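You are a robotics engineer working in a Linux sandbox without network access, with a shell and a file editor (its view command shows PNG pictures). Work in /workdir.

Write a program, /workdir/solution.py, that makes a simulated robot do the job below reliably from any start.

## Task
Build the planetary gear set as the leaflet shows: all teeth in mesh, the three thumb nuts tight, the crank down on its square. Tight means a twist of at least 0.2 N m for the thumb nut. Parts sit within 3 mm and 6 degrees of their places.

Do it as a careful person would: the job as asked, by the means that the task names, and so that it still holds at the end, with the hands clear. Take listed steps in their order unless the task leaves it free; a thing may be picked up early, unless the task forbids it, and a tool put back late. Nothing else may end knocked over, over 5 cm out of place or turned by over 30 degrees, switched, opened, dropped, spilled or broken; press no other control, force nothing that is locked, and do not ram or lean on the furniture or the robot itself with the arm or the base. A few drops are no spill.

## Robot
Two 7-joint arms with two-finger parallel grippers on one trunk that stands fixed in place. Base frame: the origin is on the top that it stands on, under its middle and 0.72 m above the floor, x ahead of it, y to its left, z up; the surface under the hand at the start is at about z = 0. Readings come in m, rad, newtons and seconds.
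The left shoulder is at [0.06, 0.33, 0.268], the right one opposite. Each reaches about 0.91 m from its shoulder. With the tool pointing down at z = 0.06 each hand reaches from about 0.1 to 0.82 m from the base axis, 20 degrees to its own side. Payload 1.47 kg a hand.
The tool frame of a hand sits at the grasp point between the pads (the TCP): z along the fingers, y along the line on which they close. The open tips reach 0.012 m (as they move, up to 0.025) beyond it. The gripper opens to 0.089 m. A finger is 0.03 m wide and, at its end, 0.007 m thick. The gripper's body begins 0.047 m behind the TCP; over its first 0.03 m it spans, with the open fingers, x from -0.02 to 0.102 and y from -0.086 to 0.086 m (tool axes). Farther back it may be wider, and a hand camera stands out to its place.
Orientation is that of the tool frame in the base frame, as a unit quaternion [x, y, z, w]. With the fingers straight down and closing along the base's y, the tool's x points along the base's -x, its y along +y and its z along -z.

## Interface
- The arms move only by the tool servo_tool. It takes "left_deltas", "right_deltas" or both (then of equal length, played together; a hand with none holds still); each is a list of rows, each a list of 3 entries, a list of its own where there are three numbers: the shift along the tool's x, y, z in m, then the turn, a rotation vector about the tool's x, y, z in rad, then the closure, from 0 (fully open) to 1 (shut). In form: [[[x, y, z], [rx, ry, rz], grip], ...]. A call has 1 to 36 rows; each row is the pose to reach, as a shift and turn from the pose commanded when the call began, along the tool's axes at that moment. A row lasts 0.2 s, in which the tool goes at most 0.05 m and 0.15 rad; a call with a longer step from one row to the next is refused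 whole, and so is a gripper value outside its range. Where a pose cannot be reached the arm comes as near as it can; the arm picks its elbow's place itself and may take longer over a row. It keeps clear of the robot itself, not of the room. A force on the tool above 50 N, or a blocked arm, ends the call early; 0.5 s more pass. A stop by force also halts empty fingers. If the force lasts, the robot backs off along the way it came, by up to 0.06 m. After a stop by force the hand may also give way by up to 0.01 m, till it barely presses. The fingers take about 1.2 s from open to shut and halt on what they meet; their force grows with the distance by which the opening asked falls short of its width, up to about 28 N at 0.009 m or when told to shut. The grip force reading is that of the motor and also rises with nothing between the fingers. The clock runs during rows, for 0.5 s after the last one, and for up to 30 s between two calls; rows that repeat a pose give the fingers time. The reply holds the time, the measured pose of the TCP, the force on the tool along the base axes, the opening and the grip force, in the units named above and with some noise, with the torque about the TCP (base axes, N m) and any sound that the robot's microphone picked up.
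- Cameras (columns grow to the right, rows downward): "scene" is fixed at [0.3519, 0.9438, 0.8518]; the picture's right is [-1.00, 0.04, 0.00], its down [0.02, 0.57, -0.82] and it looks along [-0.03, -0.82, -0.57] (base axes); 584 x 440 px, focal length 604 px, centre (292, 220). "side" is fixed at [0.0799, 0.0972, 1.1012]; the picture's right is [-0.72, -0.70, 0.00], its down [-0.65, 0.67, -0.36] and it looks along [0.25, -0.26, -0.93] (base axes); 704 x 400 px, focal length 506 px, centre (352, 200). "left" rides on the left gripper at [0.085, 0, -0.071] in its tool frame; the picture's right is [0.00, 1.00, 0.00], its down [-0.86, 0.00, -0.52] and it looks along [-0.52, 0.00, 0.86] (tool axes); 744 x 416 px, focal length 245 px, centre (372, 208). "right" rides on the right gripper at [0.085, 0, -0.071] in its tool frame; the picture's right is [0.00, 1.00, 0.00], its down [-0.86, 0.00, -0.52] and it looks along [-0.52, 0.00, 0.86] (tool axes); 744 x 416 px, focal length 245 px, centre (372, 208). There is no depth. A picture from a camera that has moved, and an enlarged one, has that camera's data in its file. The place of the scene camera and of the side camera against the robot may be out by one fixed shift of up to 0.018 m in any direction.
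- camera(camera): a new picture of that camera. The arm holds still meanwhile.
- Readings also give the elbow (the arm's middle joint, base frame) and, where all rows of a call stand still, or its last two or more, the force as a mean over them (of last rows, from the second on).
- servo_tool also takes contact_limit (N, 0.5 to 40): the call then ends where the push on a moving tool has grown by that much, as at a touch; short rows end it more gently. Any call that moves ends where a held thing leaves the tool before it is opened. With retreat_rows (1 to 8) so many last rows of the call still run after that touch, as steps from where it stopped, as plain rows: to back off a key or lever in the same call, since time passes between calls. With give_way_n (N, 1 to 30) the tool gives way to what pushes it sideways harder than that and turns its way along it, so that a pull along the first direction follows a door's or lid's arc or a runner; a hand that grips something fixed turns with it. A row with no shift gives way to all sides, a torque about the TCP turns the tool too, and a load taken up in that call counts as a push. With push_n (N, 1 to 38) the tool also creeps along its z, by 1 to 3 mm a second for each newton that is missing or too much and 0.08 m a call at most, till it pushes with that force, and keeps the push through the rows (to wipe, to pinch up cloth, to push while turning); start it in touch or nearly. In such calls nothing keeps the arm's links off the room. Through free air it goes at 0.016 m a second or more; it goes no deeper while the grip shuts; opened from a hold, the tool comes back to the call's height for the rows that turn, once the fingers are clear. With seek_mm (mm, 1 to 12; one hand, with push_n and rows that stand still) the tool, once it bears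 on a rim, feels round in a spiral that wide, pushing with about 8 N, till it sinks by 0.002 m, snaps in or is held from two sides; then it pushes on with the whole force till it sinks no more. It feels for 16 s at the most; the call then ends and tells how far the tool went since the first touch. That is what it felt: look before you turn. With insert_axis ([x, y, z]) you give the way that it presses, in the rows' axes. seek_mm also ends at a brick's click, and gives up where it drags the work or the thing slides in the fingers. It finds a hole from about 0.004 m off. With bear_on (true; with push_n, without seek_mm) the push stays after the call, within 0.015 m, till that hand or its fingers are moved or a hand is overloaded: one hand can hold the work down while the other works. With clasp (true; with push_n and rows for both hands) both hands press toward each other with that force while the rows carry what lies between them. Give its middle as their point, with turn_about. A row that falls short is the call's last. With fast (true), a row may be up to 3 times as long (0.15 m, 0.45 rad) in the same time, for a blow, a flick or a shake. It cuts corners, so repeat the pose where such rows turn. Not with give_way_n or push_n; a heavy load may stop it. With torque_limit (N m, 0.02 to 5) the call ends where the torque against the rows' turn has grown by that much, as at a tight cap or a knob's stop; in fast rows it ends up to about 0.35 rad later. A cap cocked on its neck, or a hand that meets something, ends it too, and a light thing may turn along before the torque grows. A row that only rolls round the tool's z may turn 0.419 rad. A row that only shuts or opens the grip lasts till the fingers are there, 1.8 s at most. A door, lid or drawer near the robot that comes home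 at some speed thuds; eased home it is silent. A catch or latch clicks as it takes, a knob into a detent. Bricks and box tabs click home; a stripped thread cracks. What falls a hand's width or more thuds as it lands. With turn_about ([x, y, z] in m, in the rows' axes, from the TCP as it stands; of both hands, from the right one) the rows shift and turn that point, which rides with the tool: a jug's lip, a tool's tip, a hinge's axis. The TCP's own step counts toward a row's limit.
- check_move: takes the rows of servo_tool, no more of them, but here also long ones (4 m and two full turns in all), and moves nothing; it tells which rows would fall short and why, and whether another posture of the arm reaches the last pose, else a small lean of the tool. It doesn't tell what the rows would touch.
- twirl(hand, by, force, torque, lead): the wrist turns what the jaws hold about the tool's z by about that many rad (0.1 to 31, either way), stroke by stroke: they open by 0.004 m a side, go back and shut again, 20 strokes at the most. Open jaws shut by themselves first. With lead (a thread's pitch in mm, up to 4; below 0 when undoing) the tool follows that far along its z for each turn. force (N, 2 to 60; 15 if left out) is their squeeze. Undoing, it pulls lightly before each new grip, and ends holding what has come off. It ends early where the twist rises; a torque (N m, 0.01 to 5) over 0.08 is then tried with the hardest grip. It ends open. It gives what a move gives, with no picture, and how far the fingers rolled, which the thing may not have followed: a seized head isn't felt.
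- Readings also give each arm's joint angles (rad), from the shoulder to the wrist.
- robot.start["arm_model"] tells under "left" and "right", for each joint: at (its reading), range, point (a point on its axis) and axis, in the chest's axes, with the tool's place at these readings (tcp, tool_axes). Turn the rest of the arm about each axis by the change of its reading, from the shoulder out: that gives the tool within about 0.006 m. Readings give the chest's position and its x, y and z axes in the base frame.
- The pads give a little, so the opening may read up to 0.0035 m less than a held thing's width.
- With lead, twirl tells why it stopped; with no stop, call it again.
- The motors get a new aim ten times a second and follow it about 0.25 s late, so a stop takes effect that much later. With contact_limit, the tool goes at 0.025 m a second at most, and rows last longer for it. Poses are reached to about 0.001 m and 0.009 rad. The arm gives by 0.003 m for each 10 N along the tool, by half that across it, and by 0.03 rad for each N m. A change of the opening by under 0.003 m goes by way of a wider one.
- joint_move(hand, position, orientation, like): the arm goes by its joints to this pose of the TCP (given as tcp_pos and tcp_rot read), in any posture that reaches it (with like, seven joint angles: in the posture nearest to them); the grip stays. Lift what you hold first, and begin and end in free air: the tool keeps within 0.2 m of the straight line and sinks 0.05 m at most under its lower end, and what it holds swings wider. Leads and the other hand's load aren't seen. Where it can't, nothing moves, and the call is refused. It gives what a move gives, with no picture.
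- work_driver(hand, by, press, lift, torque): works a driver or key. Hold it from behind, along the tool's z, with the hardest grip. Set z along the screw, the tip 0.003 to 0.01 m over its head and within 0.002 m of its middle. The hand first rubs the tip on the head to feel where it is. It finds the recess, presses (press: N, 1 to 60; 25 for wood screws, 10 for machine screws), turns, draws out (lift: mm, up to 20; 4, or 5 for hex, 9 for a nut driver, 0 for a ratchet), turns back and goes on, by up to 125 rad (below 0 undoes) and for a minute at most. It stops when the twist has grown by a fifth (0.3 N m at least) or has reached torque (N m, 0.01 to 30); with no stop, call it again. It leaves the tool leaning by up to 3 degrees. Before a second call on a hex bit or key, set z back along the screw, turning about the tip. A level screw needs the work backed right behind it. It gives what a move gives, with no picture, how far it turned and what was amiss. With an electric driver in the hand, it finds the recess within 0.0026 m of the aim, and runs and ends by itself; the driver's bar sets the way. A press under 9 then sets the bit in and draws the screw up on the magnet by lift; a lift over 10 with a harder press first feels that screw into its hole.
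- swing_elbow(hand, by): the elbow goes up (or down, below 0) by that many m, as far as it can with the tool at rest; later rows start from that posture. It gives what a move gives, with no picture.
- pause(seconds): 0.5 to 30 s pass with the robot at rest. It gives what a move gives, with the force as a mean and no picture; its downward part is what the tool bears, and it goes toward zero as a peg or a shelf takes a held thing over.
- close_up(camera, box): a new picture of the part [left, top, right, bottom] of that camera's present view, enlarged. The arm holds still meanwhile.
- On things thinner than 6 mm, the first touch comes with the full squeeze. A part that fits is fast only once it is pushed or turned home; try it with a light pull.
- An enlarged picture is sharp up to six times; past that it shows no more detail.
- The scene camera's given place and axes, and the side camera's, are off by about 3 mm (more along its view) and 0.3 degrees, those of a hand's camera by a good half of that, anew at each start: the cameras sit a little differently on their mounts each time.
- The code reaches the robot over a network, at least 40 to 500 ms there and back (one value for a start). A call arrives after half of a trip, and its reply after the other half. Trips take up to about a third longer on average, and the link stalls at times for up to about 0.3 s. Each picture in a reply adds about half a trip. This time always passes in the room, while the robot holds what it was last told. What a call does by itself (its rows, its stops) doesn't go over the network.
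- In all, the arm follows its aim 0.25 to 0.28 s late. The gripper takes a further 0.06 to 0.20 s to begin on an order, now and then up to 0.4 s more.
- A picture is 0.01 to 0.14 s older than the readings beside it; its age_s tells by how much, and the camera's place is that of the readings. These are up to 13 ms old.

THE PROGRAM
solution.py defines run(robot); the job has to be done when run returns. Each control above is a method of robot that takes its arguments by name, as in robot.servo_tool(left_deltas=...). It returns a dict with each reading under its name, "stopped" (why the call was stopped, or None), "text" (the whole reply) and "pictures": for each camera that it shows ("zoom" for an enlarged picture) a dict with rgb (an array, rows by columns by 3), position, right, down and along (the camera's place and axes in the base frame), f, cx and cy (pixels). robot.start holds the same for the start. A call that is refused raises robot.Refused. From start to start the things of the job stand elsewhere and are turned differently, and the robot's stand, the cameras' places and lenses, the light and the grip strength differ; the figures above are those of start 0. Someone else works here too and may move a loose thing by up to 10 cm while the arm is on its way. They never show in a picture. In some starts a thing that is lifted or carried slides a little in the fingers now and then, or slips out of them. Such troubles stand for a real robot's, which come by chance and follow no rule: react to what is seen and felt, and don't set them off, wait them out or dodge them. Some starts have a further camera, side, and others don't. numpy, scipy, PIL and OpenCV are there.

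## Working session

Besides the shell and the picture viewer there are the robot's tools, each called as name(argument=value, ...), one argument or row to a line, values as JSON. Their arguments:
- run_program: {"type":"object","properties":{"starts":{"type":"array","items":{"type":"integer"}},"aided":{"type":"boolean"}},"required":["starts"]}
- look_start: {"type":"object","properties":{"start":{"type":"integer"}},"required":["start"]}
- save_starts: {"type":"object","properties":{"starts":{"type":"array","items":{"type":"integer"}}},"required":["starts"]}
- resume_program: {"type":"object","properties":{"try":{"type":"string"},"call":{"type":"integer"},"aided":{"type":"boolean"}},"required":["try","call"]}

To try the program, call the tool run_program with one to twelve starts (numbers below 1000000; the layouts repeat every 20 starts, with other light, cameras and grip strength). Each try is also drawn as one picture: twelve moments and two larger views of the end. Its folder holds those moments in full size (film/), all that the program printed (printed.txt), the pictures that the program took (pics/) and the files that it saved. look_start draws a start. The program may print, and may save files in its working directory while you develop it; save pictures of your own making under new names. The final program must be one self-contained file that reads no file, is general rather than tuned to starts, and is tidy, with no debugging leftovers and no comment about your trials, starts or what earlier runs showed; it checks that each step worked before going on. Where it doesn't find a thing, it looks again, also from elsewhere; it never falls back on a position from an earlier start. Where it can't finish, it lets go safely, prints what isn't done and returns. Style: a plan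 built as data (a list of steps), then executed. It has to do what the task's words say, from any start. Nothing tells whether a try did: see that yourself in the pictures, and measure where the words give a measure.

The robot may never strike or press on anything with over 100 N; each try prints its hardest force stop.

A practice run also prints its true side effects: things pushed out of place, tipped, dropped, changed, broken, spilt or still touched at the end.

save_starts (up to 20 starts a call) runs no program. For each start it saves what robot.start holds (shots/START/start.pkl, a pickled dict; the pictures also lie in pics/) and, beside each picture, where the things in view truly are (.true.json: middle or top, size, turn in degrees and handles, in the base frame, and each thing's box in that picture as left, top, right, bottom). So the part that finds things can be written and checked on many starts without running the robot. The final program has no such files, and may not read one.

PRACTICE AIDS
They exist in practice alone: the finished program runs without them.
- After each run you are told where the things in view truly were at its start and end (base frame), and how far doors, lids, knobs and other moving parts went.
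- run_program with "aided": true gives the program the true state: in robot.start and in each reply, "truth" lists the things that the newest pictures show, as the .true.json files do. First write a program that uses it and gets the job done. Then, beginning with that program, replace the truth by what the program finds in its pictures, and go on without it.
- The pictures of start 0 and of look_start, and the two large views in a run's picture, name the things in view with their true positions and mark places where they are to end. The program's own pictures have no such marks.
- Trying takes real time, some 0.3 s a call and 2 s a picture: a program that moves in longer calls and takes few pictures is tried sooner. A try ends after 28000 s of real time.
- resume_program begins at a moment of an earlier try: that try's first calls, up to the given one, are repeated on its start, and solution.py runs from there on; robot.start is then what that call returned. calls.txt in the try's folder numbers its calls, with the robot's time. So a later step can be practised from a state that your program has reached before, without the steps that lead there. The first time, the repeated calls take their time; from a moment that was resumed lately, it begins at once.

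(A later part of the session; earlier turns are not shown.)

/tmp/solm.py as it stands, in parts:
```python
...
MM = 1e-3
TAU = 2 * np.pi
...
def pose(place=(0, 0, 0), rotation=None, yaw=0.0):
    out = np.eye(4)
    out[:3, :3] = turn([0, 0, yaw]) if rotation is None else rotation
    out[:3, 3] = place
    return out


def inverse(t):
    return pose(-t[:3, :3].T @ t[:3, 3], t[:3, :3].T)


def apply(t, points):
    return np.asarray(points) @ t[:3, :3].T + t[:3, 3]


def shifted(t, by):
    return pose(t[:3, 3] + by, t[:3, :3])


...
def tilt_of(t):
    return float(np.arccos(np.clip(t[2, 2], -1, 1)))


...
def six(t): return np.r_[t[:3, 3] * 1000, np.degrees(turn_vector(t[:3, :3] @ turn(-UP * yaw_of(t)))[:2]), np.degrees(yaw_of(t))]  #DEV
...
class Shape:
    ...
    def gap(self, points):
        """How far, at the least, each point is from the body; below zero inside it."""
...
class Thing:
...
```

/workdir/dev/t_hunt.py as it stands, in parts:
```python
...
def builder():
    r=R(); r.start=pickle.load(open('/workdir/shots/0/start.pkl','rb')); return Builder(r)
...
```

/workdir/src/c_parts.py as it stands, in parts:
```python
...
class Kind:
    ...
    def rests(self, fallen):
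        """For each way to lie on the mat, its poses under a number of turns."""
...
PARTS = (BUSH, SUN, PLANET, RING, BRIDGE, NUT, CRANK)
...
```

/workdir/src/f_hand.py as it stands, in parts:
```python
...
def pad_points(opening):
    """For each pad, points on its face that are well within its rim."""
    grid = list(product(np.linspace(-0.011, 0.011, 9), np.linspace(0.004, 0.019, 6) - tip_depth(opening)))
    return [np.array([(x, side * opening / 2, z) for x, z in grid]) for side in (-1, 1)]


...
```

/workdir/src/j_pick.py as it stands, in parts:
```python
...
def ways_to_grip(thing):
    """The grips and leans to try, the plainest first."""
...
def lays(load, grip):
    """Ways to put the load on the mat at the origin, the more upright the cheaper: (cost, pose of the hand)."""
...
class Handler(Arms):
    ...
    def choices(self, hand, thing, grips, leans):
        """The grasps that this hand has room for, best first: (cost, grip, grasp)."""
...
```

```bash
cd /workdir; cat > dev/t_mc2.py <<'E'
from t_hunt import *
import collections
b=builder(); be=b.bench; be.plate=pose([0.406,-0.04,0]); be.leaflets=[pose([0.57,-0.04,0])]
rng=np.random.default_rng(1)
for kind in PARTS:
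  for R in kind.rests(True):
    for rep in range(3):
        rest=pose(yaw=rng.uniform(0,TAU))@R[0]
        place=shifted(rest,[rng.uniform(0.2,0.45),rng.choice([-0.3,0.22]),0])
        th=Thing(kind,place); be.loose=[th]; t=time.time(); out=None
        for k,(grips,leans) in enumerate(ways_to_grip(th)):
            ch=[c for h in b.hands.values() for c in b.choices(h,th,grips,leans)]
            if ch:
                c,g,p=min(ch,key=lambda c:c[0]); load=Thing(kind,inverse(p)@place); L=lays(load,g)
                hold=min((kind.shape.gap(apply(inverse(place)@p,pad))<0.7*MM).sum() for pad in pad_points(g.shut))
                out=(k,len(ch),round(float(c),2),g.width,'lean',round(np.degrees(tilt_of(p))),'hold',int(hold),'ends',round(np.degrees(tilt_of(L[0][1]@load.place))) if L else None); break
        print(kind.name,round(np.degrees(tilt_of(place))),six(place)[[0,1]].round(),out,round(time.time()-t,1),flush=True)
E
./py dev/t_mc2.py
```

```text
bush 0 [ 438. -300.] (0, 21, 0.17, 13.9, 'lean', 0, 'hold', 18, 'ends', 0) 0.1
bush 0 [ 278. -300.] (0, 41, 1.08, 13.9, 'lean', 0, 'hold', 18, 'ends', 0) 0.1
bush 0 [ 407. -300.] (0, 21, 0.17, 13.9, 'lean', 0, 'hold', 18, 'ends', 0) 0.1
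bush 98 [ 207. -300.] (0, 26, 8.22, 13.9, 'lean', 20, 'hold', 9, 'ends', 98) 0.5
bush 98 [335. 220.] (0, 146, 2.64, 13.9, 'lean', 52, 'hold', 3, 'ends', 1) 1.2
bush 98 [ 276. -300.] (0, 84, 2.66, 13.9, 'lean', 34, 'hold', 4, 'ends', 1) 0.8
sun gear 0 [ 234. -300.] (0, 16, 0.78, 21.8, 'lean', 0, 'hold', 15, 'ends', 0) 0.1
sun gear 0 [ 266. -300.] (0, 42, 1.01, 21.8, 'lean', 0, 'hold', 15, 'ends', 0) 0.2
sun gear 0 [ 270. -300.] (0, 42, 1.05, 21.8, 'lean', 0, 'hold', 15, 'ends', 0) 0.1
sun gear 113 [ 440. -300.] (0, 11, 5.46, 21.8, 'lean', 34, 'hold', 6, 'ends', 16) 0.1
sun gear 113 [335. 220.] (0, 32, 4.37, 21.8, 'lean', 60, 'hold', 2, 'ends', 1) 0.2
sun gear 113 [ 442. -300.] (0, 29, 5.05, 21.8, 'lean', 34, 'hold', 6, 'ends', 16) 0.3
sun gear 113 [ 229. -300.] (0, 6, 9.37, 54.5, 'lean', 20, 'hold', 4, 'ends', 113) 0.1
sun gear 113 [353. 220.] (0, 34, 5.52, 21.8, 'lean', 52, 'hold', 3, 'ends', 10) 0.4
sun gear 113 [210. 220.] (0, 19, 3.97, 21.8, 'lean', 60, 'hold', 2, 'ends', 1) 0.2
sun gear 113 [216. 220.] (0, 11, 8.86, 54.5, 'lean', 0, 'hold', 4, 'ends', 113) 0.1
sun gear 113 [ 413. -300.] (0, 28, 5.09, 21.8, 'lean', 34, 'hold', 6, 'ends', 16) 0.2
sun gear 113 [410. 220.] (0, 30, 4.6, 21.8, 'lean', 34, 'hold', 6, 'ends', 16) 0.3
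planet gear 0 [328. 220.] (0, 42, 0.33, 27.6, 'lean', 0, 'hold', 9, 'ends', 0) 0.1
planet gear 0 [405. 220.] (0, 42, 0.33, 27.6, 'lean', 0, 'hold', 9, 'ends', 0) 0.1
planet gear 0 [397. 220.] (0, 41, 0.33, 27.6, 'lean', 0, 'hold', 9, 'ends', 0) 0.1
planet gear 90 [ 248. -300.] (0, 27, 2.43, 27.6, 'lean', 34, 'hold', 4, 'ends', 1) 0.3
planet gear 90 [414. 220.] (0, 33, 2.42, 27.6, 'lean', 34, 'hold', 4, 'ends', 1) 0.3
planet gear 90 [318. 220.] (0, 22, 2.42, 27.6, 'lean', 34, 'hold', 4, 'ends', 1) 0.2
planet gear 134 [202. 220.] (0, 11, 8.37, 54.5, 'lean', 0, 'hold', 6, 'ends', 91) 0.2
planet gear 134 [409. 220.] (0, 17, 7.64, 54.5, 'lean', 0, 'hold', 6, 'ends', 91) 0.2
planet gear 134 [254. 220.] (0, 18, 7.49, 54.5, 'lean', 0, 'hold', 6, 'ends', 91) 0.2
planet gear 180 [441. 220.] (0, 221, 8.08, 54.5, 'lean', 60, 'hold', 9, 'ends', 91) 2.6
planet gear 180 [ 321. -300.] (0, 172, 8.08, 54.5, 'lean', 60, 'hold', 9, 'ends', 91) 2.2
planet gear 180 [347. 220.] (0, 216, 8.08, 54.5, 'lean', 60, 'hold', 9, 'ends', 91) 2.4
ring gear 0 [ 368. -300.] (0, 47, 0.25, 18, 'lean', 0, 'hold', 12, 'ends', 0) 0.1
ring gear 0 [421. 220.] (0, 51, 0.25, 18, 'lean', 0, 'hold', 12, 'ends', 0) 0.1
ring gear 0 [261. 220.] (0, 48, 0.25, 18, 'lean', 0, 'hold', 12, 'ends', 0) 0.1
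bridge 0 [408. 220.] (0, 42, 0.5, 38, 'lean', 0, 'hold', 6, 'ends', 0) 0.1
bridge 0 [ 406. -300.] (0, 21, 0.5, 38, 'lean', 0, 'hold', 6, 'ends', 0) 0.1
bridge 0 [ 279. -300.] (0, 41, 1.42, 38, 'lean', 0, 'hold', 6, 'ends', 0) 0.1
thumb nut 0 [245. 220.] (0, 42, 0.33, 25, 'lean', 0, 'hold', 9, 'ends', 0) 0.1
thumb nut 0 [ 266. -300.] (0, 42, 1.14, 25, 'lean', 0, 'hold', 9, 'ends', 0) 0.1
thumb nut 0 [ 226. -300.] (0, 15, 0.88, 25, 'lean', 0, 'hold', 9, 'ends', 0) 0.1
thumb nut 73 [381. 220.] (0, 17, 3.54, 25, 'lean', 0, 'hold', 6, 'ends', 10) 0.1
thumb nut 73 [308. 220.] (0, 23, 1.88, 25, 'lean', 60, 'hold', 5, 'ends', 1) 0.1
thumb nut 73 [403. 220.] (0, 22, 1.88, 25, 'lean', 60, 'hold', 5, 'ends', 1) 0.1
thumb nut 90 [336. 220.] (0, 18, 4.84, 25, 'lean', 20, 'hold', 4, 'ends', 7) 0.1
thumb nut 90 [ 261. -300.] (0, 4, 3.28, 25, 'lean', 20, 'hold', 4, 'ends', 7) 0.1
thumb nut 90 [218. 220.] (0, 12, 5.55, 25, 'lean', 0, 'hold', 9, 'ends', 73) 0.1
thumb nut 180 [ 374. -300.] (0, 214, 9.1, 25, 'lean', 60, 'hold', 3, 'ends', 94) 1.6
thumb nut 180 [ 294. -300.] (0, 184, 9.1, 25, 'lean', 60, 'hold', 3, 'ends', 94) 1.3
thumb nut 180 [ 314. -300.] (0, 193, 9.1, 25, 'lean', 60, 'hold', 3, 'ends', 94) 1.5
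crank 0 [410. 220.] (0, 4, 0.22, 26.8, 'lean', 0, 'hold', 15, 'ends', 0) 0.0
crank 0 [312. 220.] (0, 4, 0.2, 26.8, 'lean', 0, 'hold', 15, 'ends', 0) 0.0
crank 0 [ 227. -300.] (0, 2, 1.21, 26.8, 'lean', 0, 'hold', 15, 'ends', 0) 0.0
crank 28 [ 279. -300.] (0, 79, 0.69, 26.8, 'lean', 20, 'hold', 13, 'ends', 1) 0.6
crank 28 [ 344. -300.] (0, 85, 0.69, 26.8, 'lean', 20, 'hold', 13, 'ends', 1) 0.6
crank 28 [398. 220.] (0, 96, 0.69, 26.8, 'lean', 0, 'hold', 10, 'ends', 1) 0.7
crank 40 [ 349. -300.] (0, 36, 0.89, 13.6, 'lean', 21, 'hold', 9, 'ends', 0) 0.3
crank 40 [325. 220.] (0, 43, 0.84, 13.6, 'lean', 20, 'hold', 9, 'ends', 0) 0.3
crank 40 [322. 220.] (0, 40, 0.85, 13.6, 'lean', 20, 'hold', 9, 'ends', 0) 0.3
crank 40 [ 327. -300.] (0, 31, 0.84, 13.6, 'lean', 20, 'hold', 9, 'ends', 0) 0.4
crank 40 [274. 220.] (0, 41, 0.84, 13.6, 'lean', 20, 'hold', 9, 'ends', 0) 0.3
crank 40 [237. 220.] (0, 45, 0.95, 13.6, 'lean', 4, 'hold', 8, 'ends', 0) 0.4
crank 90 [300. 220.] (0, 3, 3.81, 13.6, 'lean', 6, 'hold', 6, 'ends', 27) 0.1
crank 90 [ 231. -300.] (0, 1, 5.44, 13.6, 'lean', 6, 'hold', 6, 'ends', 27) 0.1
crank 90 [247. 220.] (0, 3, 4.2, 13.6, 'lean', 6, 'hold', 6, 'ends', 41) 0.1
crank 90 [ 410. -300.] (0, 4, 3.89, 13.6, 'lean', 6, 'hold', 6, 'ends', 27) 0.1
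crank 90 [ 444. -300.] (0, 3, 4.21, 13.6, 'lean', 6, 'hold', 6, 'ends', 41) 0.1
crank 90 [330. 220.] (0, 3, 3.94, 13.6, 'lean', 6, 'hold', 6, 'ends', 27) 0.1
crank 163 [299. 220.] (0, 45, 8.73, 26.8, 'lean', 52, 'hold', 22, 'ends', 94) 0.4
crank 163 [447. 220.] (0, 47, 7.69, 26.8, 'lean', 34, 'hold', 22, 'ends', 91) 0.5
crank 163 [290. 220.] (0, 69, 6.72, 26.8, 'lean', 60, 'hold', 18, 'ends', 54) 0.9
```

```bash
cd /workdir; timeout 560 ./py dev/t_mc.py
```

```text
0 0 {0: 29, 1: 1} []
0 1 {0: 30} []
1 0 {0: 25, 1: 5} []
1 1 {0: 29, 'none': 1} [[7.0, -51.0, 77.0]]
3 0 {0: 19, 2: 2, 1: 7, 3: 2} []
3 1 {0: 26, 'none': 3, 1: 1} [[28.0, 4.0, 116.0], [29.0, -23.0, -172.0], [-18.0, -5.0, 78.0]]
```

```bash
cd /workdir; cat > /tmp/scen.py <<'E'
SALT = 2
def scenario(d):
    modes = ["mat", "plate", "edge", "thing"]
    steps = [int(d.integers(4)), int(d.choice([4, 5, 6, 7, 8])), int(d.choice([9, 10, 12, 14, 16]))]
    return {k: str(d.choice(modes, p=[0.35, 0.3, 0.2, 0.15])) for k in steps}, 17
E
cat src/*.py dev/inject.py /tmp/scen.py > solution.py; ./py -c "
import ast;ast.parse(open('solution.py').read())"
```

```text
(no output)
```

run_program(
  starts=[0,1,2,3,4,5,6,7,8,9,10,11],
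  aided=true,
)

```text
start 0: the program ran to its end; ended at 1207 s after 649 calls; force stops 6, the hardest at 93 N; side effects: none; picture: runs/017_start0/film.png
truly, at the start (base frame, m): flanged bush middle [0.315, 0.0, 0.018], turned -146.0 degrees; flanged bush middle [0.267, 0.155, 0.018], turned 23.0 degrees; flanged bush middle [0.284, 0.046, 0.018], turned 19.0 degrees; flanged bush middle [0.13, -0.012, 0.018], turned 174.0 degrees; sun gear middle [0.581, -0.516, 0.033], turned -31.0 degrees; planet gear middle [0.135, -0.089, 0.016], turned 38.0 degrees; planet gear middle [0.414, -0.49, 0.016], turned 174.0 degrees; planet gear middle [0.34, -0.41, 0.016], turned -79.0 degrees; ring gear middle [0.445, 0.065, 0.012], turned -87.0 degrees; gear bridge middle [0.455, -0.35, 0.008], turned -65.0 degrees; crank middle [0.264, -0.507, 0.025], turned -95.0 degrees; thumb nut middle [0.212, -0.063, 0.011], turned -12.0 degrees; thumb nut middle [0.533, -0.109, 0.011], turned -12.0 degrees; thumb nut middle [0.345, -0.305, 0.011], turned 81.0 degrees; gear set leaflet middle [0.665, -0.14, 0.133], turned -90.0 degrees; lower arm middle [0.311, -0.809, 0.067], turned -90.0 degrees
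truly, at the end (base frame, m): flanged bush middle [0.406, -0.14, 0.028], turned -130.0 degrees; flanged bush middle [0.382, -0.098, 0.028], turned 8.0 degrees; flanged bush middle [0.454, -0.14, 0.028], turned 36.0 degrees; flanged bush middle [0.382, -0.182, 0.028], turned 145.0 degrees; sun gear middle [0.406, -0.139, 0.046], turned -16.0 degrees; planet gear middle [0.383, -0.182, 0.029], turned 31.0 degrees; planet gear middle [0.454, -0.14, 0.029], turned 179.0 degrees; planet gear middle [0.382, -0.098, 0.029], turned 63.0 degrees; ring gear middle [0.406, -0.141, 0.022], turned -94.0 degrees; gear bridge middle [0.3, -0.044, 0.015], turned 35.0 degrees; crank middle [0.264, -0.507, 0.025], turned -95.0 degrees; thumb nut middle [0.212, -0.063, 0.011], turned -12.0 degrees; thumb nut middle [0.533, -0.109, 0.011], turned -12.0 degrees; thumb nut middle [0.345, -0.305, 0.011], turned 81.0 degrees; lower arm middle [0.311, -0.809, 0.067], turned -90.0 degrees; arm turret middle [0.186, -0.801, 0.028], turned -90.0 degrees
bush on the middle pin: dropped
sun gear on the middle bush: dropped
bridge on the studs: dropped
bridge on the studs: stopped in row 25 (left hand): the force on the tool passed its limit at 50 N (the readings are from after the stop); the commanded pose is now the measured one
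bridge on the studs: stopped in row 25 (left hand): the force on the tool passed its limit at 50 N (the readings are from after the stop); the commanded pose is now the measured one
bridge on the studs: stopped in row 30 (left hand): the force on the tool passed its limit at 50 N (the readings are from after the stop); the commanded pose is now the measured one
bridge on the studs: stopped in row 25 (left hand): the force on the tool passed its limit at 50 N (the readings are from after the stop); the commanded pose is now the measured one
bridge on the studs: stopped in row 25 (left hand): the force on the tool passed its limit at 93 N (the readings are from after the stop); the commanded pose is now the measured one
bridge on the studs: stopped in row 25 (left hand): the force on the tool passed its limit at 50 N (the readings are from after the stop); the commanded pose is now the measured one
Stopped: 7 tries have failed. Not done: bridge on the studs, thumb nut on stud 1, thumb nut 1 tight, thumb nut on stud 2, thumb nut 2 tight, thumb nut on stud 3, thumb nut 3 tight, crank down on the square.

start 1: the program ran to its end; ended at 844 s after 536 calls; force stops 1, the hardest at 50 N; side effects: gs planet1 is still touched; picture: runs/017_start1/film.png
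truly, at the start (base frame, m): flanged bush middle [0.11, 0.002, 0.018], turned 127.0 degrees; flanged bush middle [0.211, 0.145, 0.018], turned 56.0 degrees; flanged bush middle [0.156, -0.087, 0.018], turned 165.0 degrees; flanged bush middle [0.228, 0.231, 0.018], turned 18.0 degrees; sun gear middle [0.329, -0.409, 0.033], turned 116.0 degrees; planet gear middle [0.42, -0.419, 0.016], turned 66.0 degrees; planet gear middle [0.136, -0.182, 0.016], turned 18.0 degrees; planet gear middle [0.18, -0.396, 0.016], turned -5.0 degrees; ring gear middle [0.421, 0.11, 0.012], turned 104.0 degrees; gear bridge middle [0.441, -0.275, 0.008], turned 45.0 degrees; crank middle [0.532, -0.517, 0.025], turned -6.0 degrees; thumb nut middle [0.329, -0.287, 0.011], turned -130.0 degrees; thumb nut middle [0.206, -0.064, 0.011], turned -89.0 degrees; thumb nut middle [0.159, -0.033, 0.011], turned 91.0 degrees; scrap tray middle [0.391, 0.335, 0.018], turned -90.0 degrees; gear set leaflet middle [0.654, -0.118, 0.133], turned -93.0 degrees
truly, at the end (base frame, m): flanged bush middle [0.406, -0.14, 0.028], turned 143.0 degrees; flanged bush middle [0.382, -0.098, 0.028], turned 67.0 degrees; flanged bush middle [0.454, -0.14, 0.028], turned -175.0 degrees; flanged bush middle [0.382, -0.182, 0.028], turned -34.0 degrees; sun gear middle [0.406, -0.139, 0.046], turned 165.0 degrees; planet gear middle [0.454, -0.14, 0.029], turned 90.0 degrees; planet gear middle [0.404, 0.223, 0.181], turned 73.0 degrees; planet gear middle [0.18, -0.396, 0.016], turned -5.0 degrees; ring gear middle [0.421, 0.11, 0.012], turned 104.0 degrees; gear bridge middle [0.441, -0.275, 0.008], turned 45.0 degrees; crank middle [0.532, -0.517, 0.025], turned -6.0 degrees; thumb nut middle [0.329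, -0.287, 0.011], turned -130.0 degrees; thumb nut middle [0.206, -0.064, 0.011], turned -89.0 degrees; thumb nut middle [0.159, -0.033, 0.011], turned 91.0 degrees; scrap tray middle [0.391, 0.335, 0.018], turned -90.0 degrees; new module middle [0.266, 0.365, 0.016], turned -90.0 degrees
bush on the middle pin: stopped in row 1 (left hand): the held thing left the tool; the commanded pose is now the measured one
bush on the middle pin: stopped in row 24 (left hand): the force on the tool passed its limit at 50 N (the readings are from after the stop); the commanded pose is now the measured one
bush on stud 1: dropped
planet gear 2 in mesh: dropped
planet gear 2 in mesh: there is no room to set the planet gear down
planet gear 2 in mesh: there is no room to set the planet gear down
planet gear 2 in mesh: there is no room to set the planet gear down
planet gear 2 in mesh: there is no room to set the planet gear down
planet gear 2 in mesh: there is no room to set the planet gear down
planet gear 2 in mesh: there is no room to set the planet gear down
Stopped: 7 tries have failed. Not done: planet gear 2 in mesh, planet gear 3 in mesh, ring gear in mesh, bridge on the studs, thumb nut on stud 1, thumb nut 1 tight, thumb nut on stud 2, thumb nut 2 tight, thumb nut on stud 3, thumb nut 3 tight, crank down on the square.

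start 2: the program ran to its end; ended at 2476 s after 1296 calls; force stops 0; side effects: none; picture: runs/017_start2/film.png
truly, at the start (base frame, m): flanged bush middle [0.156, 0.22, 0.018], turned 152.0 degrees; flanged bush middle [0.218, 0.016, 0.018], turned -146.0 degrees; flanged bush middle [0.313, -0.188, 0.018], turned 167.0 degrees; flanged bush middle [0.313, 0.374, 0.018], turned -66.0 degrees; sun gear middle [0.142, -0.138, 0.033], turned -6.0 degrees; planet gear middle [0.265, -0.375, 0.016], turned 69.0 degrees; planet gear middle [0.399, -0.127, 0.016], turned -142.0 degrees; planet gear middle [0.357, -0.287, 0.016], turned 81.0 degrees; ring gear middle [0.399, 0.217, 0.012], turned -103.0 degrees; gear bridge middle [0.188, -0.257, 0.008], turned -93.0 degrees; crank middle [0.358, -0.408, 0.025], turned -93.0 degrees; thumb nut middle [0.162, 0.122, 0.011], turned 73.0 degrees; thumb nut middle [0.266, -0.136, 0.011], turned -34.0 degrees; thumb nut middle [0.475, -0.118, 0.011], turned -90.0 degrees; gear set leaflet middle [0.621, -0.004, 0.133], turned -91.0 degrees; scrap tray middle [0.341, 0.485, 0.018], turned -90.0 degrees
truly, at the end (base frame, m): flanged bush middle [0.332, -0.031, 0.028], turned 85.0 degrees; flanged bush middle [0.356, 0.01, 0.028], turned -112.0 degrees; flanged bush middle [0.404, 0.01, 0.028], turned 158.0 degrees; flanged bush middle [0.332, 0.052, 0.028], turned -112.0 degrees; sun gear middle [0.356, 0.01, 0.046], turned 31.0 degrees; planet gear middle [0.332, 0.052, 0.029], turned -166.0 degrees; planet gear middle [0.324, 0.25, 0.04], turned -40.0 degrees; planet gear middle [0.404, 0.01, 0.029], turned 75.0 degrees; ring gear middle [0.399, 0.217, 0.012], turned -103.0 degrees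; gear bridge middle [0.188, -0.257, 0.008], turned -93.0 degrees; crank middle [0.358, -0.408, 0.025], turned -93.0 degrees; thumb nut middle [0.162, 0.122, 0.011], turned 73.0 degrees; thumb nut middle [0.266, -0.136, 0.011], turned -34.0 degrees; thumb nut middle [0.475, -0.118, 0.011], turned -90.0 degrees; lower arm middle [0.261, -0.659, 0.067], turned -90.0 degrees; arm turret middle [0.136, -0.651, 0.028], turned -90.0 degrees
bush on stud 1: dropped
planet gear 1 in mesh: dropped
planet gear 1 in mesh: the planet gear is no longer there
planet gear 3 in mesh: no planet gear was found
planet gear 3 in mesh: no planet gear was found
planet gear 3 in mesh: the planet gear is no longer there
planet gear 3 in mesh: no planet gear was found
planet gear 3 in mesh: no planet gear was found
planet gear 3 in mesh: no planet gear was found
planet gear 3 in mesh: no planet gear was found
Stopped: 7 tries have failed. Not done: planet gear 3 in mesh, ring gear in mesh, bridge on the studs, thumb nut on stud 1, thumb nut 1 tight, thumb nut on stud 2, thumb nut 2 tight, thumb nut on stud 3, thumb nut 3 tight, crank down on the square.

start 3: the program ran to its end; ended at 1700 s after 785 calls; force stops 0; side effects: none; picture: runs/017_start3/film.png
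truly, at the start (base frame, m): flanged bush middle [0.34, 0.303, 0.018], turned -116.0 degrees; flanged bush middle [0.535, 0.017, 0.018], turned -74.0 degrees; flanged bush middle [0.282, 0.066, 0.018], turned -99.0 degrees; flanged bush middle [0.299, 0.125, 0.018], turned 92.0 degrees; sun gear middle [0.311, -0.242, 0.033], turned -105.0 degrees; planet gear middle [0.368, -0.446, 0.016], turned 109.0 degrees; planet gear middle [0.192, 0.127, 0.016], turned -82.0 degrees; planet gear middle [0.652, -0.32, 0.016], turned -101.0 degrees; ring gear middle [0.446, 0.173, 0.012], turned -82.0 degrees; gear bridge middle [0.44, -0.259, 0.008], turned -44.0 degrees; crank middle [0.132, -0.228, 0.025], turned 172.0 degrees; thumb nut middle [0.181, 0.05, 0.011], turned 78.0 degrees; thumb nut middle [0.269, -0.037, 0.011], turned 144.0 degrees; thumb nut middle [0.178, -0.111, 0.011], turned 109.0 degrees; scrap tray middle [0.391, 0.435, 0.018], turned -90.0 degrees; gear set leaflet middle [0.668, -0.042, 0.133], turned -90.0 degrees
truly, at the end (base frame, m): flanged bush middle [0.454, -0.04, 0.028], turned -143.0 degrees; flanged bush middle [0.406, -0.04, 0.028], turned -41.0 degrees; flanged bush middle [0.382, -0.081, 0.028], turned -12.0 degrees; flanged bush middle [0.382, 0.002, 0.028], turned 98.0 degrees; sun gear middle [0.407, -0.04, 0.046], turned -17.0 degrees; planet gear middle [0.383, -0.081, 0.029], turned -179.0 degrees; planet gear middle [0.454, -0.04, 0.029], turned -151.0 degrees; planet gear middle [0.383, 0.002, 0.029], turned -89.0 degrees; ring gear middle [0.407, -0.04, 0.022], turned -105.0 degrees; gear bridge middle [0.401, -0.03, 0.054], turned 30.0 degrees; crank middle [0.403, -0.038, 0.088], turned 163.0 degrees; thumb nut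 middle [0.382, -0.082, 0.063], turned -40.0 degrees; thumb nut middle [0.454, -0.04, 0.063], turned 108.0 degrees; thumb nut middle [0.382, 0.002, 0.063], turned 115.0 degrees; lower arm middle [0.311, -0.709, 0.067], turned -90.0 degrees; arm turret middle [0.186, -0.701, 0.028], turned -90.0 degrees
bush on the middle pin: stopped in row 1 (left hand): the held thing left the tool; the commanded pose is now the measured one
bush on stud 3: dropped
sun gear on the middle bush: dropped
thumb nut on stud 2: dropped
crank down on the square: stopped in row 11 (right hand): the held thing left the tool; the commanded pose is now the measured one
The gear set is built.

start 4: the program ran to its end; ended at 1643 s after 903 calls; force stops 6, the hardest at 50 N; side effects: none; picture: runs/017_start4/film.png
truly, at the start (base frame, m): flanged bush middle [0.246, -0.159, 0.018], turned 153.0 degrees; flanged bush middle [0.262, -0.09, 0.018], turned 15.0 degrees; flanged bush middle [0.183, -0.028, 0.018], turned -27.0 degrees; flanged bush middle [0.172, -0.236, 0.018], turned -66.0 degrees; sun gear middle [0.237, -0.319, 0.033], turned 102.0 degrees; planet gear middle [0.327, -0.405, 0.016], turned -99.0 degrees; planet gear middle [0.352, -0.292, 0.016], turned 51.0 degrees; planet gear middle [0.478, -0.527, 0.016], turned -38.0 degrees; ring gear middle [0.425, 0.12, 0.012], turned 15.0 degrees; gear bridge middle [0.481, -0.32, 0.008], turned -52.0 degrees; crank middle [0.443, -0.421, 0.025], turned 4.0 degrees; thumb nut middle [0.238, 0.064, 0.011], turned 21.0 degrees; thumb nut middle [0.269, -0.208, 0.011], turned 152.0 degrees; thumb nut middle [0.144, -0.187, 0.011], turned -131.0 degrees; gear set leaflet middle [0.673, -0.142, 0.133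], turned -90.0 degrees
truly, at the end (base frame, m): flanged bush middle [0.454, -0.14, 0.028], turned 100.0 degrees; flanged bush middle [0.383, -0.182, 0.028], turned 100.0 degrees; flanged bush middle [0.406, -0.14, 0.028], turned -53.0 degrees; flanged bush middle [0.382, -0.098, 0.028], turned -39.0 degrees; sun gear middle [0.406, -0.141, 0.046], turned -164.0 degrees; planet gear middle [0.383, -0.182, 0.029], turned -1.0 degrees; planet gear middle [0.454, -0.14, 0.029], turned 62.0 degrees; planet gear middle [0.382, -0.098, 0.029], turned 119.0 degrees; ring gear middle [0.407, -0.139, 0.022], turned 45.0 degrees; gear bridge middle [0.492, -0.101, 0.042], turned -37.0 degrees; crank middle [0.443, -0.421, 0.025], turned 4.0 degrees; thumb nut middle [0.238, 0.064, 0.011], turned 21.0 degrees; thumb nut middle [0.269, -0.208, 0.011], turned 152.0 degrees; thumb nut middle [0.144, -0.187, 0.011], turned -131.0 degrees; lower arm middle [0.311, -0.809, 0.067], turned -90.0 degrees; arm turret middle [0.186, -0.801, 0.028], turned -90.0 degrees
bush on the middle pin: dropped
bush on stud 3: no bush was found
bush on stud 3: the bush did not come down on the mat
sun gear on the middle bush: dropped
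bridge on the studs: dropped
bridge on the studs: stopped in row 25 (left hand): the force on the tool passed its limit at 50 N (the readings are from after the stop); the commanded pose is now the measured one
bridge on the studs: stopped in row 25 (left hand): the force on the tool passed its limit at 50 N (the readings are from after the stop); the commanded pose is now the measured one
bridge on the studs: stopped in row 25 (left hand): the force on the tool passed its limit at 50 N (the readings are from after the stop); the commanded pose is now the measured one
bridge on the studs: stopped in row 25 (left hand): the force on the tool passed its limit at 50 N (the readings are from after the stop); the commanded pose is now the measured one
bridge on the studs: stopped in row 25 (left hand): the force on the tool passed its limit at 50 N (the readings are from after the stop); the commanded pose is now the measured one
bridge on the studs: stopped in row 25 (left hand): the force on the tool passed its limit at 50 N (the readings are from after the stop); the commanded pose is now the measured one
Stopped: 7 tries have failed. Not done: bridge on the studs, thumb nut on stud 1, thumb nut 1 tight, thumb nut on stud 2, thumb nut 2 tight, thumb nut on stud 3, thumb nut 3 tight, crank down on the square.

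start 5: the program ran to its end; ended at 2473 s after 1257 calls; force stops 0; side effects: none; picture: runs/017_start5/film.png
truly, at the start (base frame, m): flanged bush middle [0.22, 0.234, 0.018], turned -19.0 degrees; flanged bush middle [0.241, -0.122, 0.018], turned 60.0 degrees; flanged bush middle [0.27, 0.246, 0.018], turned 51.0 degrees; flanged bush middle [0.273, -0.053, 0.018], turned -52.0 degrees; sun gear middle [0.257, -0.306, 0.033], turned -132.0 degrees; planet gear middle [0.422, -0.535, 0.016], turned -40.0 degrees; planet gear middle [0.147, -0.105, 0.016], turned -27.0 degrees; planet gear middle [0.385, -0.428, 0.016], turned -179.0 degrees; ring gear middle [0.429, 0.052, 0.012], turned 20.0 degrees; gear bridge middle [0.405, -0.307, 0.008], turned 88.0 degrees; crank middle [0.532, -0.486, 0.025], turned -171.0 degrees; thumb nut middle [0.284, 0.009, 0.011], turned 151.0 degrees; thumb nut middle [0.127, 0.106, 0.011], turned 67.0 degrees; thumb nut middle [0.215, 0.02, 0.011], turned -124.0 degrees; scrap tray middle [0.391, 0.335, 0.018], turned -90.0 degrees; gear set leaflet middle [0.665, -0.14, 0.133], turned -90.0 degrees
truly, at the end (base frame, m): flanged bush middle [0.382, -0.182, 0.028], turned -64.0 degrees; flanged bush middle [0.454, -0.139, 0.028], turned 95.0 degrees; flanged bush middle [0.383, -0.098, 0.028], turned 5.0 degrees; flanged bush middle [0.406, -0.14, 0.028], turned -112.0 degrees; sun gear middle [0.406, -0.14, 0.046], turned -119.0 degrees; planet gear middle [0.42, 0.047, 0.016], turned -72.0 degrees; planet gear middle [0.454, -0.139, 0.029], turned 45.0 degrees; planet gear middle [0.383, -0.098, 0.029], turned -46.0 degrees; ring gear middle [0.431, 0.056, 0.012], turned 19.0 degrees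; gear bridge middle [0.405, -0.307, 0.008], turned 88.0 degrees; crank middle [0.532, -0.486, 0.025], turned -171.0 degrees; thumb nut middle [0.284, 0.009, 0.011], turned 151.0 degrees; thumb nut middle [0.127, 0.106, 0.011], turned 67.0 degrees; thumb nut middle [0.215, 0.02, 0.011], turned -124.0 degrees; lower arm middle [0.311, -0.809, 0.067], turned -90.0 degrees; arm turret middle [0.186, -0.801, 0.028], turned -90.0 degrees
bush on the middle pin: dropped
planet gear 2 in mesh: dropped
planet gear 2 in mesh: the planet gear is no longer there
planet gear 3 in mesh: no planet gear was found
planet gear 3 in mesh: no planet gear was found
planet gear 3 in mesh: no planet gear was found
planet gear 3 in mesh: no planet gear was found
planet gear 3 in mesh: no planet gear was found
planet gear 3 in mesh: no planet gear was found
planet gear 3 in mesh: no planet gear was found
Stopped: 7 tries have failed. Not done: planet gear 3 in mesh, ring gear in mesh, bridge on the studs, thumb nut on stud 1, thumb nut 1 tight, thumb nut on stud 2, thumb nut 2 tight, thumb nut on stud 3, thumb nut 3 tight, crank down on the square.

start 6: the program ran to its end; ended at 2163 s after 1018 calls; force stops 0; side effects: none; picture: runs/017_start6/film.png
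truly, at the start (base frame, m): flanged bush middle [0.295, 0.095, 0.018], turned -38.0 degrees; flanged bush middle [0.218, 0.079, 0.018], turned 178.0 degrees; flanged bush middle [0.207, -0.039, 0.018], turned -8.0 degrees; flanged bush middle [0.199, 0.178, 0.018], turned 125.0 degrees; sun gear middle [0.517, -0.444, 0.033], turned -179.0 degrees; planet gear middle [0.388, -0.422, 0.016], turned 170.0 degrees; planet gear middle [0.317, -0.295, 0.016], turned -49.0 degrees; planet gear middle [0.517, -0.339, 0.016], turned -9.0 degrees; ring gear middle [0.452, 0.217, 0.012], turned -95.0 degrees; gear bridge middle [0.511, -0.219, 0.008], turned -60.0 degrees; crank middle [0.229, -0.149, 0.025], turned 57.0 degrees; thumb nut middle [0.254, -0.062, 0.011], turned -2.0 degrees; thumb nut middle [0.519, 0.074, 0.011], turned -56.0 degrees; thumb nut middle [0.143, -0.264, 0.011], turned -128.0 degrees; scrap tray middle [0.391, 0.435, 0.018], turned -90.0 degrees; gear set leaflet middle [0.665, -0.04, 0.133], turned -90.0 degrees
truly, at the end (base frame, m): flanged bush middle [0.382, 0.002, 0.028], turned -37.0 degrees; flanged bush middle [0.455, -0.04, 0.028], turned -146.0 degrees; flanged bush middle [0.406, -0.039, 0.028], turned -124.0 degrees; flanged bush middle [0.382, -0.081, 0.028], turned 95.0 degrees; sun gear middle [0.407, -0.039, 0.046], turned -120.0 degrees; planet gear middle [0.382, -0.081, 0.029], turned -134.0 degrees; planet gear middle [0.382, 0.003, 0.029], turned 46.0 degrees; planet gear middle [0.455, -0.04, 0.029], turned 16.0 degrees; ring gear middle [0.406, -0.039, 0.022], turned 140.0 degrees; gear bridge middle [0.419, -0.04, 0.054], turned -90.0 degrees; crank middle [0.411, -0.041, 0.088], turned -30.0 degrees; thumb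 nut middle [0.454, -0.04, 0.063], turned -92.0 degrees; thumb nut middle [0.382, 0.002, 0.063], turned -110.0 degrees; thumb nut middle [0.382, -0.081, 0.063], turned -134.0 degrees; gear set leaflet middle [0.665, -0.04, 0.133], turned -90.0 degrees
bush on the middle pin: dropped
planet gear 1 in mesh: dropped
planet gear 1 in mesh: the planet gear is no longer there
thumb nut on stud 1: dropped
thumb nut on stud 1: stopped in row 8 (right hand): the force on the tool changed by as much as was asked; the commanded pose now lies on the row's line, as far along as the tool got
thumb nut on stud 1: stopped in row 8 (right hand): the force on the tool changed by as much as was asked; the commanded pose now lies on the row's line, as far along as the tool got
thumb nut on stud 1: the arm fell short
thumb nut on stud 1: the arm fell short
The gear set is built.

start 7: the program ran to its end; ended at 2187 s after 963 calls; force stops 0; side effects: none; picture: runs/017_start7/film.png
truly, at the start (base frame, m): flanged bush middle [0.241, -0.054, 0.018], turned 159.0 degrees; flanged bush middle [0.236, 0.238, 0.018], turned 124.0 degrees; flanged bush middle [0.28, -0.171, 0.018], turned 149.0 degrees; flanged bush middle [0.158, -0.085, 0.018], turned 151.0 degrees; sun gear middle [0.371, -0.281, 0.033], turned 146.0 degrees; planet gear middle [0.229, -0.273, 0.016], turned 81.0 degrees; planet gear middle [0.134, -0.217, 0.016], turned 125.0 degrees; planet gear middle [0.411, -0.522, 0.016], turned -176.0 degrees; ring gear middle [0.421, 0.101, 0.012], turned 9.0 degrees; gear bridge middle [0.511, -0.319, 0.008], turned -60.0 degrees; crank middle [0.69, -0.442, 0.025], turned -140.0 degrees; thumb nut middle [0.265, 0.027, 0.011], turned -71.0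 degrees; thumb nut middle [0.299, -0.313, 0.011], turned -147.0 degrees; thumb nut middle [0.384, -0.4, 0.011], turned -40.0 degrees; gear set leaflet middle [0.67, -0.16, 0.133], turned -90.0 degrees; lower arm middle [0.311, -0.809, 0.067], turned -90.0 degrees
truly, at the end (base frame, m): flanged bush middle [0.454, -0.14, 0.028], turned 130.0 degrees; flanged bush middle [0.382, -0.099, 0.028], turned 98.0 degrees; flanged bush middle [0.381, -0.182, 0.028], turned 83.0 degrees; flanged bush middle [0.406, -0.14, 0.028], turned 166.0 degrees; sun gear middle [0.407, -0.139, 0.046], turned 166.0 degrees; planet gear middle [0.381, -0.182, 0.029], turned 89.0 degrees; planet gear middle [0.382, -0.098, 0.029], turned -179.0 degrees; planet gear middle [0.454, -0.14, 0.029], turned -152.0 degrees; ring gear middle [0.406, -0.14, 0.022], turned 45.0 degrees; gear bridge middle [0.419, -0.14, 0.054], turned -90.0 degrees; crank middle [0.407, -0.135, 0.088], turned 76.0 degrees; thumb nut middle [0.454, -0.14, 0.063], turned -139.0 degrees; thumb nut middle [0.382, -0.182, 0.063], turned 24.0 degrees; thumb nut middle [0.382, -0.098, 0.063], turned 58.0 degrees; gear set leaflet middle [0.67, -0.16, 0.133], turned -90.0 degrees
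bush on stud 1: dropped
bush on stud 2: stopped in row 1 (right hand): the held thing left the tool; the commanded pose is now the measured one
planet gear 3 in mesh: dropped
planet gear 3 in mesh: the planet gear is no longer there
thumb nut on stud 3: dropped
The gear set is built.

start 8: the program ran to its end; ended at 2134 s after 926 calls; force stops 0; side effects: none; picture: runs/017_start8/film.png
truly, at the start (base frame, m): flanged bush middle [0.181, 0.263, 0.018], turned 148.0 degrees; flanged bush middle [0.301, 0.241, 0.018], turned 67.0 degrees; flanged bush middle [0.237, 0.287, 0.018], turned -9.0 degrees; flanged bush middle [0.307, 0.351, 0.018], turned 13.0 degrees; sun gear middle [0.215, 0.089, 0.033], turned 55.0 degrees; planet gear middle [0.362, -0.235, 0.016], turned -113.0 degrees; planet gear middle [0.384, -0.142, 0.016], turned -83.0 degrees; planet gear middle [0.285, -0.13, 0.016], turned -74.0 degrees; ring gear middle [0.458, 0.266, 0.012], turned -86.0 degrees; gear bridge middle [0.509, -0.216, 0.008], turned -82.0 degrees; crank middle [0.422, -0.39, 0.025], turned -158.0 degrees; thumb nut middle [0.204, -0.065, 0.011], turned -150.0 degrees; thumb nut middle [0.14, 0.191, 0.011], turned 167.0 degrees; thumb nut middle [0.257, -0.022, 0.011], turned 94.0 degrees; gear set leaflet middle [0.665, 0.01, 0.133], turned -90.0 degrees; scrap tray middle [0.391, 0.485, 0.018], turned -90.0 degrees
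truly, at the end (base frame, m): flanged bush middle [0.382, -0.032, 0.028], turned 112.0 degrees; flanged bush middle [0.382, 0.052, 0.028], turned 47.0 degrees; flanged bush middle [0.454, 0.01, 0.028], turned -11.0 degrees; sun gear middle [0.407, 0.01, 0.046], turned -61.0 degrees; planet gear middle [0.383, -0.032, 0.029], turned -73.0 degrees; planet gear middle [0.453, 0.009, 0.029], turned -135.0 degrees; planet gear middle [0.383, 0.052, 0.029], turned -14.0 degrees; ring gear middle [0.407, 0.01, 0.022], turned -40.0 degrees; gear bridge middle [0.418, 0.01, 0.054], turned -89.0 degrees; crank middle [0.403, 0.007, 0.088], turned -151.0 degrees; thumb nut middle [0.382, 0.052, 0.063], turned -119.0 degrees; thumb nut middle [0.382, -0.032, 0.063], turned 97.0 degrees; thumb nut middle [0.454, 0.01, 0.063], turned 26.0 degrees; lower arm middle [0.311, -0.659, 0.067], turned -90.0 degrees; arm turret middle [0.186, -0.651, 0.028], turned -90.0 degrees; gear set leaflet middle [0.665, 0.01, 0.133], turned -90.0 degrees
bush on stud 2: dropped
sun gear on the middle bush: dropped
crank down on the square: dropped
crank down on the square: the crank can't be set upright
The gear set is built.

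start 9: the program ran to its end; ended at 4241 s after 1756 calls; force stops 0; side effects: none; picture: runs/017_start9/film.png
truly, at the start (base frame, m): flanged bush middle [0.281, 0.293, 0.018], turned -62.0 degrees; flanged bush middle [0.265, 0.017, 0.018], turned -93.0 degrees; flanged bush middle [0.169, 0.351, 0.018], turned 64.0 degrees; flanged bush middle [0.202, 0.205, 0.018], turned -3.0 degrees; sun gear middle [0.324, -0.114, 0.033], turned -26.0 degrees; planet gear middle [0.259, -0.261, 0.016], turned -90.0 degrees; planet gear middle [0.655, -0.244, 0.016], turned 39.0 degrees; planet gear middle [0.175, -0.036, 0.016], turned -57.0 degrees; ring gear middle [0.407, 0.27, 0.012], turned -88.0 degrees; gear bridge middle [0.481, -0.119, 0.008], turned -64.0 degrees; crank middle [0.389, -0.293, 0.025], turned -114.0 degrees; thumb nut middle [0.399, 0.401, 0.011], turned 161.0 degrees; thumb nut middle [0.534, 0.088, 0.011], turned 117.0 degrees; thumb nut middle [0.207, -0.119, 0.011], turned 141.0 degrees; gear set leaflet middle [0.67, 0.05, 0.133], turned -91.0 degrees
truly, at the end (base frame, m): flanged bush middle [0.454, 0.06, 0.028], turned -76.0 degrees; flanged bush middle [0.406, 0.06, 0.028], turned -65.0 degrees; flanged bush middle [0.382, 0.019, 0.028], turned 20.0 degrees; flanged bush middle [0.382, 0.102, 0.028], turned 15.0 degrees; sun gear middle [0.406, 0.06, 0.046], turned -13.0 degrees; planet gear middle [0.382, 0.102, 0.029], turned -62.0 degrees; planet gear middle [0.454, 0.06, 0.029], turned 121.0 degrees; planet gear middle [0.382, 0.019, 0.029], turned -152.0 degrees; ring gear middle [0.406, 0.062, 0.022], turned -115.0 degrees; gear bridge middle [0.417, 0.06, 0.054], turned -90.0 degrees; crank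 middle [0.405, 0.055, 0.088], turned -103.0 degrees; thumb nut middle [0.382, 0.019, 0.063], turned 79.0 degrees; thumb nut middle [0.454, 0.06, 0.063], turned -55.0 degrees; thumb nut middle [0.382, 0.102, 0.063], turned 161.0 degrees; lower arm middle [0.311, -0.609, 0.067], turned -90.0 degrees; gear set leaflet middle [0.67, 0.05, 0.133], turned -91.0 degrees
bush on the middle pin: stopped in row 1 (left hand): the held thing left the tool; the commanded pose is now the measured one
planet gear 2 in mesh: dropped
planet gear 2 in mesh: the planet gear is no longer there
planet gear 2 in mesh: the planet gear is no longer there
planet gear 3 in mesh: no planet gear was found
planet gear 3 in mesh: no planet gear was found
planet gear 3 in mesh: the planet gear is no longer there
planet gear 3 in mesh: no planet gear was found
thumb nut on stud 3: dropped
The gear set is built.

start 10: the program ran to its end; ended at 1921 s after 822 calls; force stops 0; side effects: none; picture: runs/017_start10/film.png
truly, at the start (base frame, m): flanged bush middle [0.215, 0.394, 0.018], turned 90.0 degrees; flanged bush middle [0.424, 0.08, 0.018], turned 152.0 degrees; flanged bush middle [0.076, 0.026, 0.018], turned -13.0 degrees; flanged bush middle [0.151, 0.155, 0.018], turned -96.0 degrees; sun gear middle [0.079, -0.088, 0.033], turned -124.0 degrees; planet gear middle [0.094, -0.183, 0.016], turned 2.0 degrees; planet gear middle [0.256, -0.277, 0.016], turned -90.0 degrees; planet gear middle [0.48, -0.345, 0.016], turned -171.0 degrees; ring gear middle [0.314, 0.236, 0.012], turned -83.0 degrees; gear bridge middle [0.411, -0.169, 0.008], turned -60.0 degrees; crank middle [0.292, -0.189, 0.025], turned 46.0 degrees; thumb nut middle [0.198, -0.102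, 0.011], turned -52.0 degrees; thumb nut middle [0.188, -0.196, 0.011], turned 117.0 degrees; thumb nut middle [0.413, -0.057, 0.011], turned -175.0 degrees; gear set leaflet middle [0.565, 0.01, 0.133], turned -90.0 degrees
truly, at the end (base frame, m): flanged bush middle [0.282, 0.052, 0.028], turned 10.0 degrees; flanged bush middle [0.306, 0.01, 0.028], turned -142.0 degrees; flanged bush middle [0.354, 0.01, 0.028], turned 66.0 degrees; flanged bush middle [0.291, 0.028, 0.019], turned -73.0 degrees; sun gear middle [0.079, -0.088, 0.033], turned -124.0 degrees; planet gear middle [0.094, -0.183, 0.016], turned 2.0 degrees; planet gear middle [0.256, -0.277, 0.016], turned -90.0 degrees; planet gear middle [0.48, -0.345, 0.016], turned -171.0 degrees; ring gear middle [0.314, 0.236, 0.012], turned -83.0 degrees; gear bridge middle [0.411, -0.169, 0.008], turned -60.0 degrees; crank middle [0.292, -0.189, 0.025], turned 46.0 degrees; thumb nut middle [0.198, -0.102, 0.011], turned -52.0 degrees; thumb nut middle [0.188, -0.196, 0.011], turned 117.0 degrees; thumb nut middle [0.413, -0.057, 0.011], turned -175.0 degrees; lower arm middle [0.211, -0.659, 0.067], turned -90.0 degrees; gear set leaflet middle [0.565, 0.01, 0.133], turned -90.0 degrees
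bush on stud 2: dropped
bush on stud 3: no bush was found
bush on stud 3: the bush is no longer there
bush on stud 3: no bush was found
bush on stud 3: no bush was found
bush on stud 3: no bush was found
bush on stud 3: no bush was found
bush on stud 3: no bush was found
Stopped: 7 tries have failed. Not done: bush on stud 3, sun gear on the middle bush, planet gear 1 in mesh, planet gear 2 in mesh, planet gear 3 in mesh, ring gear in mesh, bridge on the studs, thumb nut on stud 1, thumb nut 1 tight, thumb nut on stud 2, thumb nut 2 tight, thumb nut on stud 3, thumb nut 3 tight, crank down on the square.

start 11: the program ran to its end; ended at 1892 s after 786 calls; force stops 0; side effects: none; picture: runs/017_start11/film.png
truly, at the start (base frame, m): flanged bush middle [0.142, 0.133, 0.018], turned -16.0 degrees; flanged bush middle [0.208, -0.01, 0.018], turned 87.0 degrees; flanged bush middle [0.099, 0.037, 0.018], turned -14.0 degrees; flanged bush middle [0.138, 0.199, 0.018], turned -35.0 degrees; sun gear middle [0.246, -0.109, 0.033], turned -22.0 degrees; planet gear middle [0.208, -0.229, 0.016], turned -60.0 degrees; planet gear middle [0.347, -0.324, 0.016], turned 48.0 degrees; planet gear middle [0.487, -0.205, 0.016], turned -136.0 degrees; ring gear middle [0.374, 0.202, 0.012], turned 104.0 degrees; gear bridge middle [0.586, -0.379, 0.008], turned -3.0 degrees; crank middle [0.453, -0.425, 0.025], turned -90.0 degrees; thumb nut middle [0.236, 0.134, 0.011], turned 97.0 degrees; thumb nut middle [0.145, -0.124, 0.011], turned -34.0 degrees; thumb nut middle [0.202, 0.04, 0.011], turned 5.0 degrees; gear set leaflet middle [0.665, -0.04, 0.133], turned -90.0 degrees
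truly, at the end (base frame, m): flanged bush middle [0.383, 0.002, 0.028], turned 0.0 degrees; flanged bush middle [0.406, -0.04, 0.028], turned 99.0 degrees; flanged bush middle [0.454, -0.039, 0.028], turned -57.0 degrees; flanged bush middle [0.382, -0.081, 0.028], turned -8.0 degrees; sun gear middle [0.407, -0.04, 0.046], turned -30.0 degrees; planet gear middle [0.382, -0.081, 0.029], turned -105.0 degrees; planet gear middle [0.383, 0.002, 0.029], turned 165.0 degrees; planet gear middle [0.454, -0.04, 0.029], turned -108.0 degrees; ring gear middle [0.407, -0.042, 0.022], turned 59.0 degrees; gear bridge middle [0.401, -0.029, 0.054], turned 30.0 degrees; crank middle [0.411, -0.042, 0.088], turned -30.0 degrees; thumb nut middle [0.454, -0.04, 0.063], turned 17.0 degrees; thumb nut middle [0.382, -0.081, 0.063], turned 97.0 degrees; thumb nut middle [0.382, 0.002, 0.063], turned 13.0 degrees; gear set leaflet middle [0.665, -0.04, 0.133], turned -90.0 degrees
bush on stud 1: dropped
planet gear 1 in mesh: dropped
thumb nut on stud 3: dropped
The gear set is built.
```

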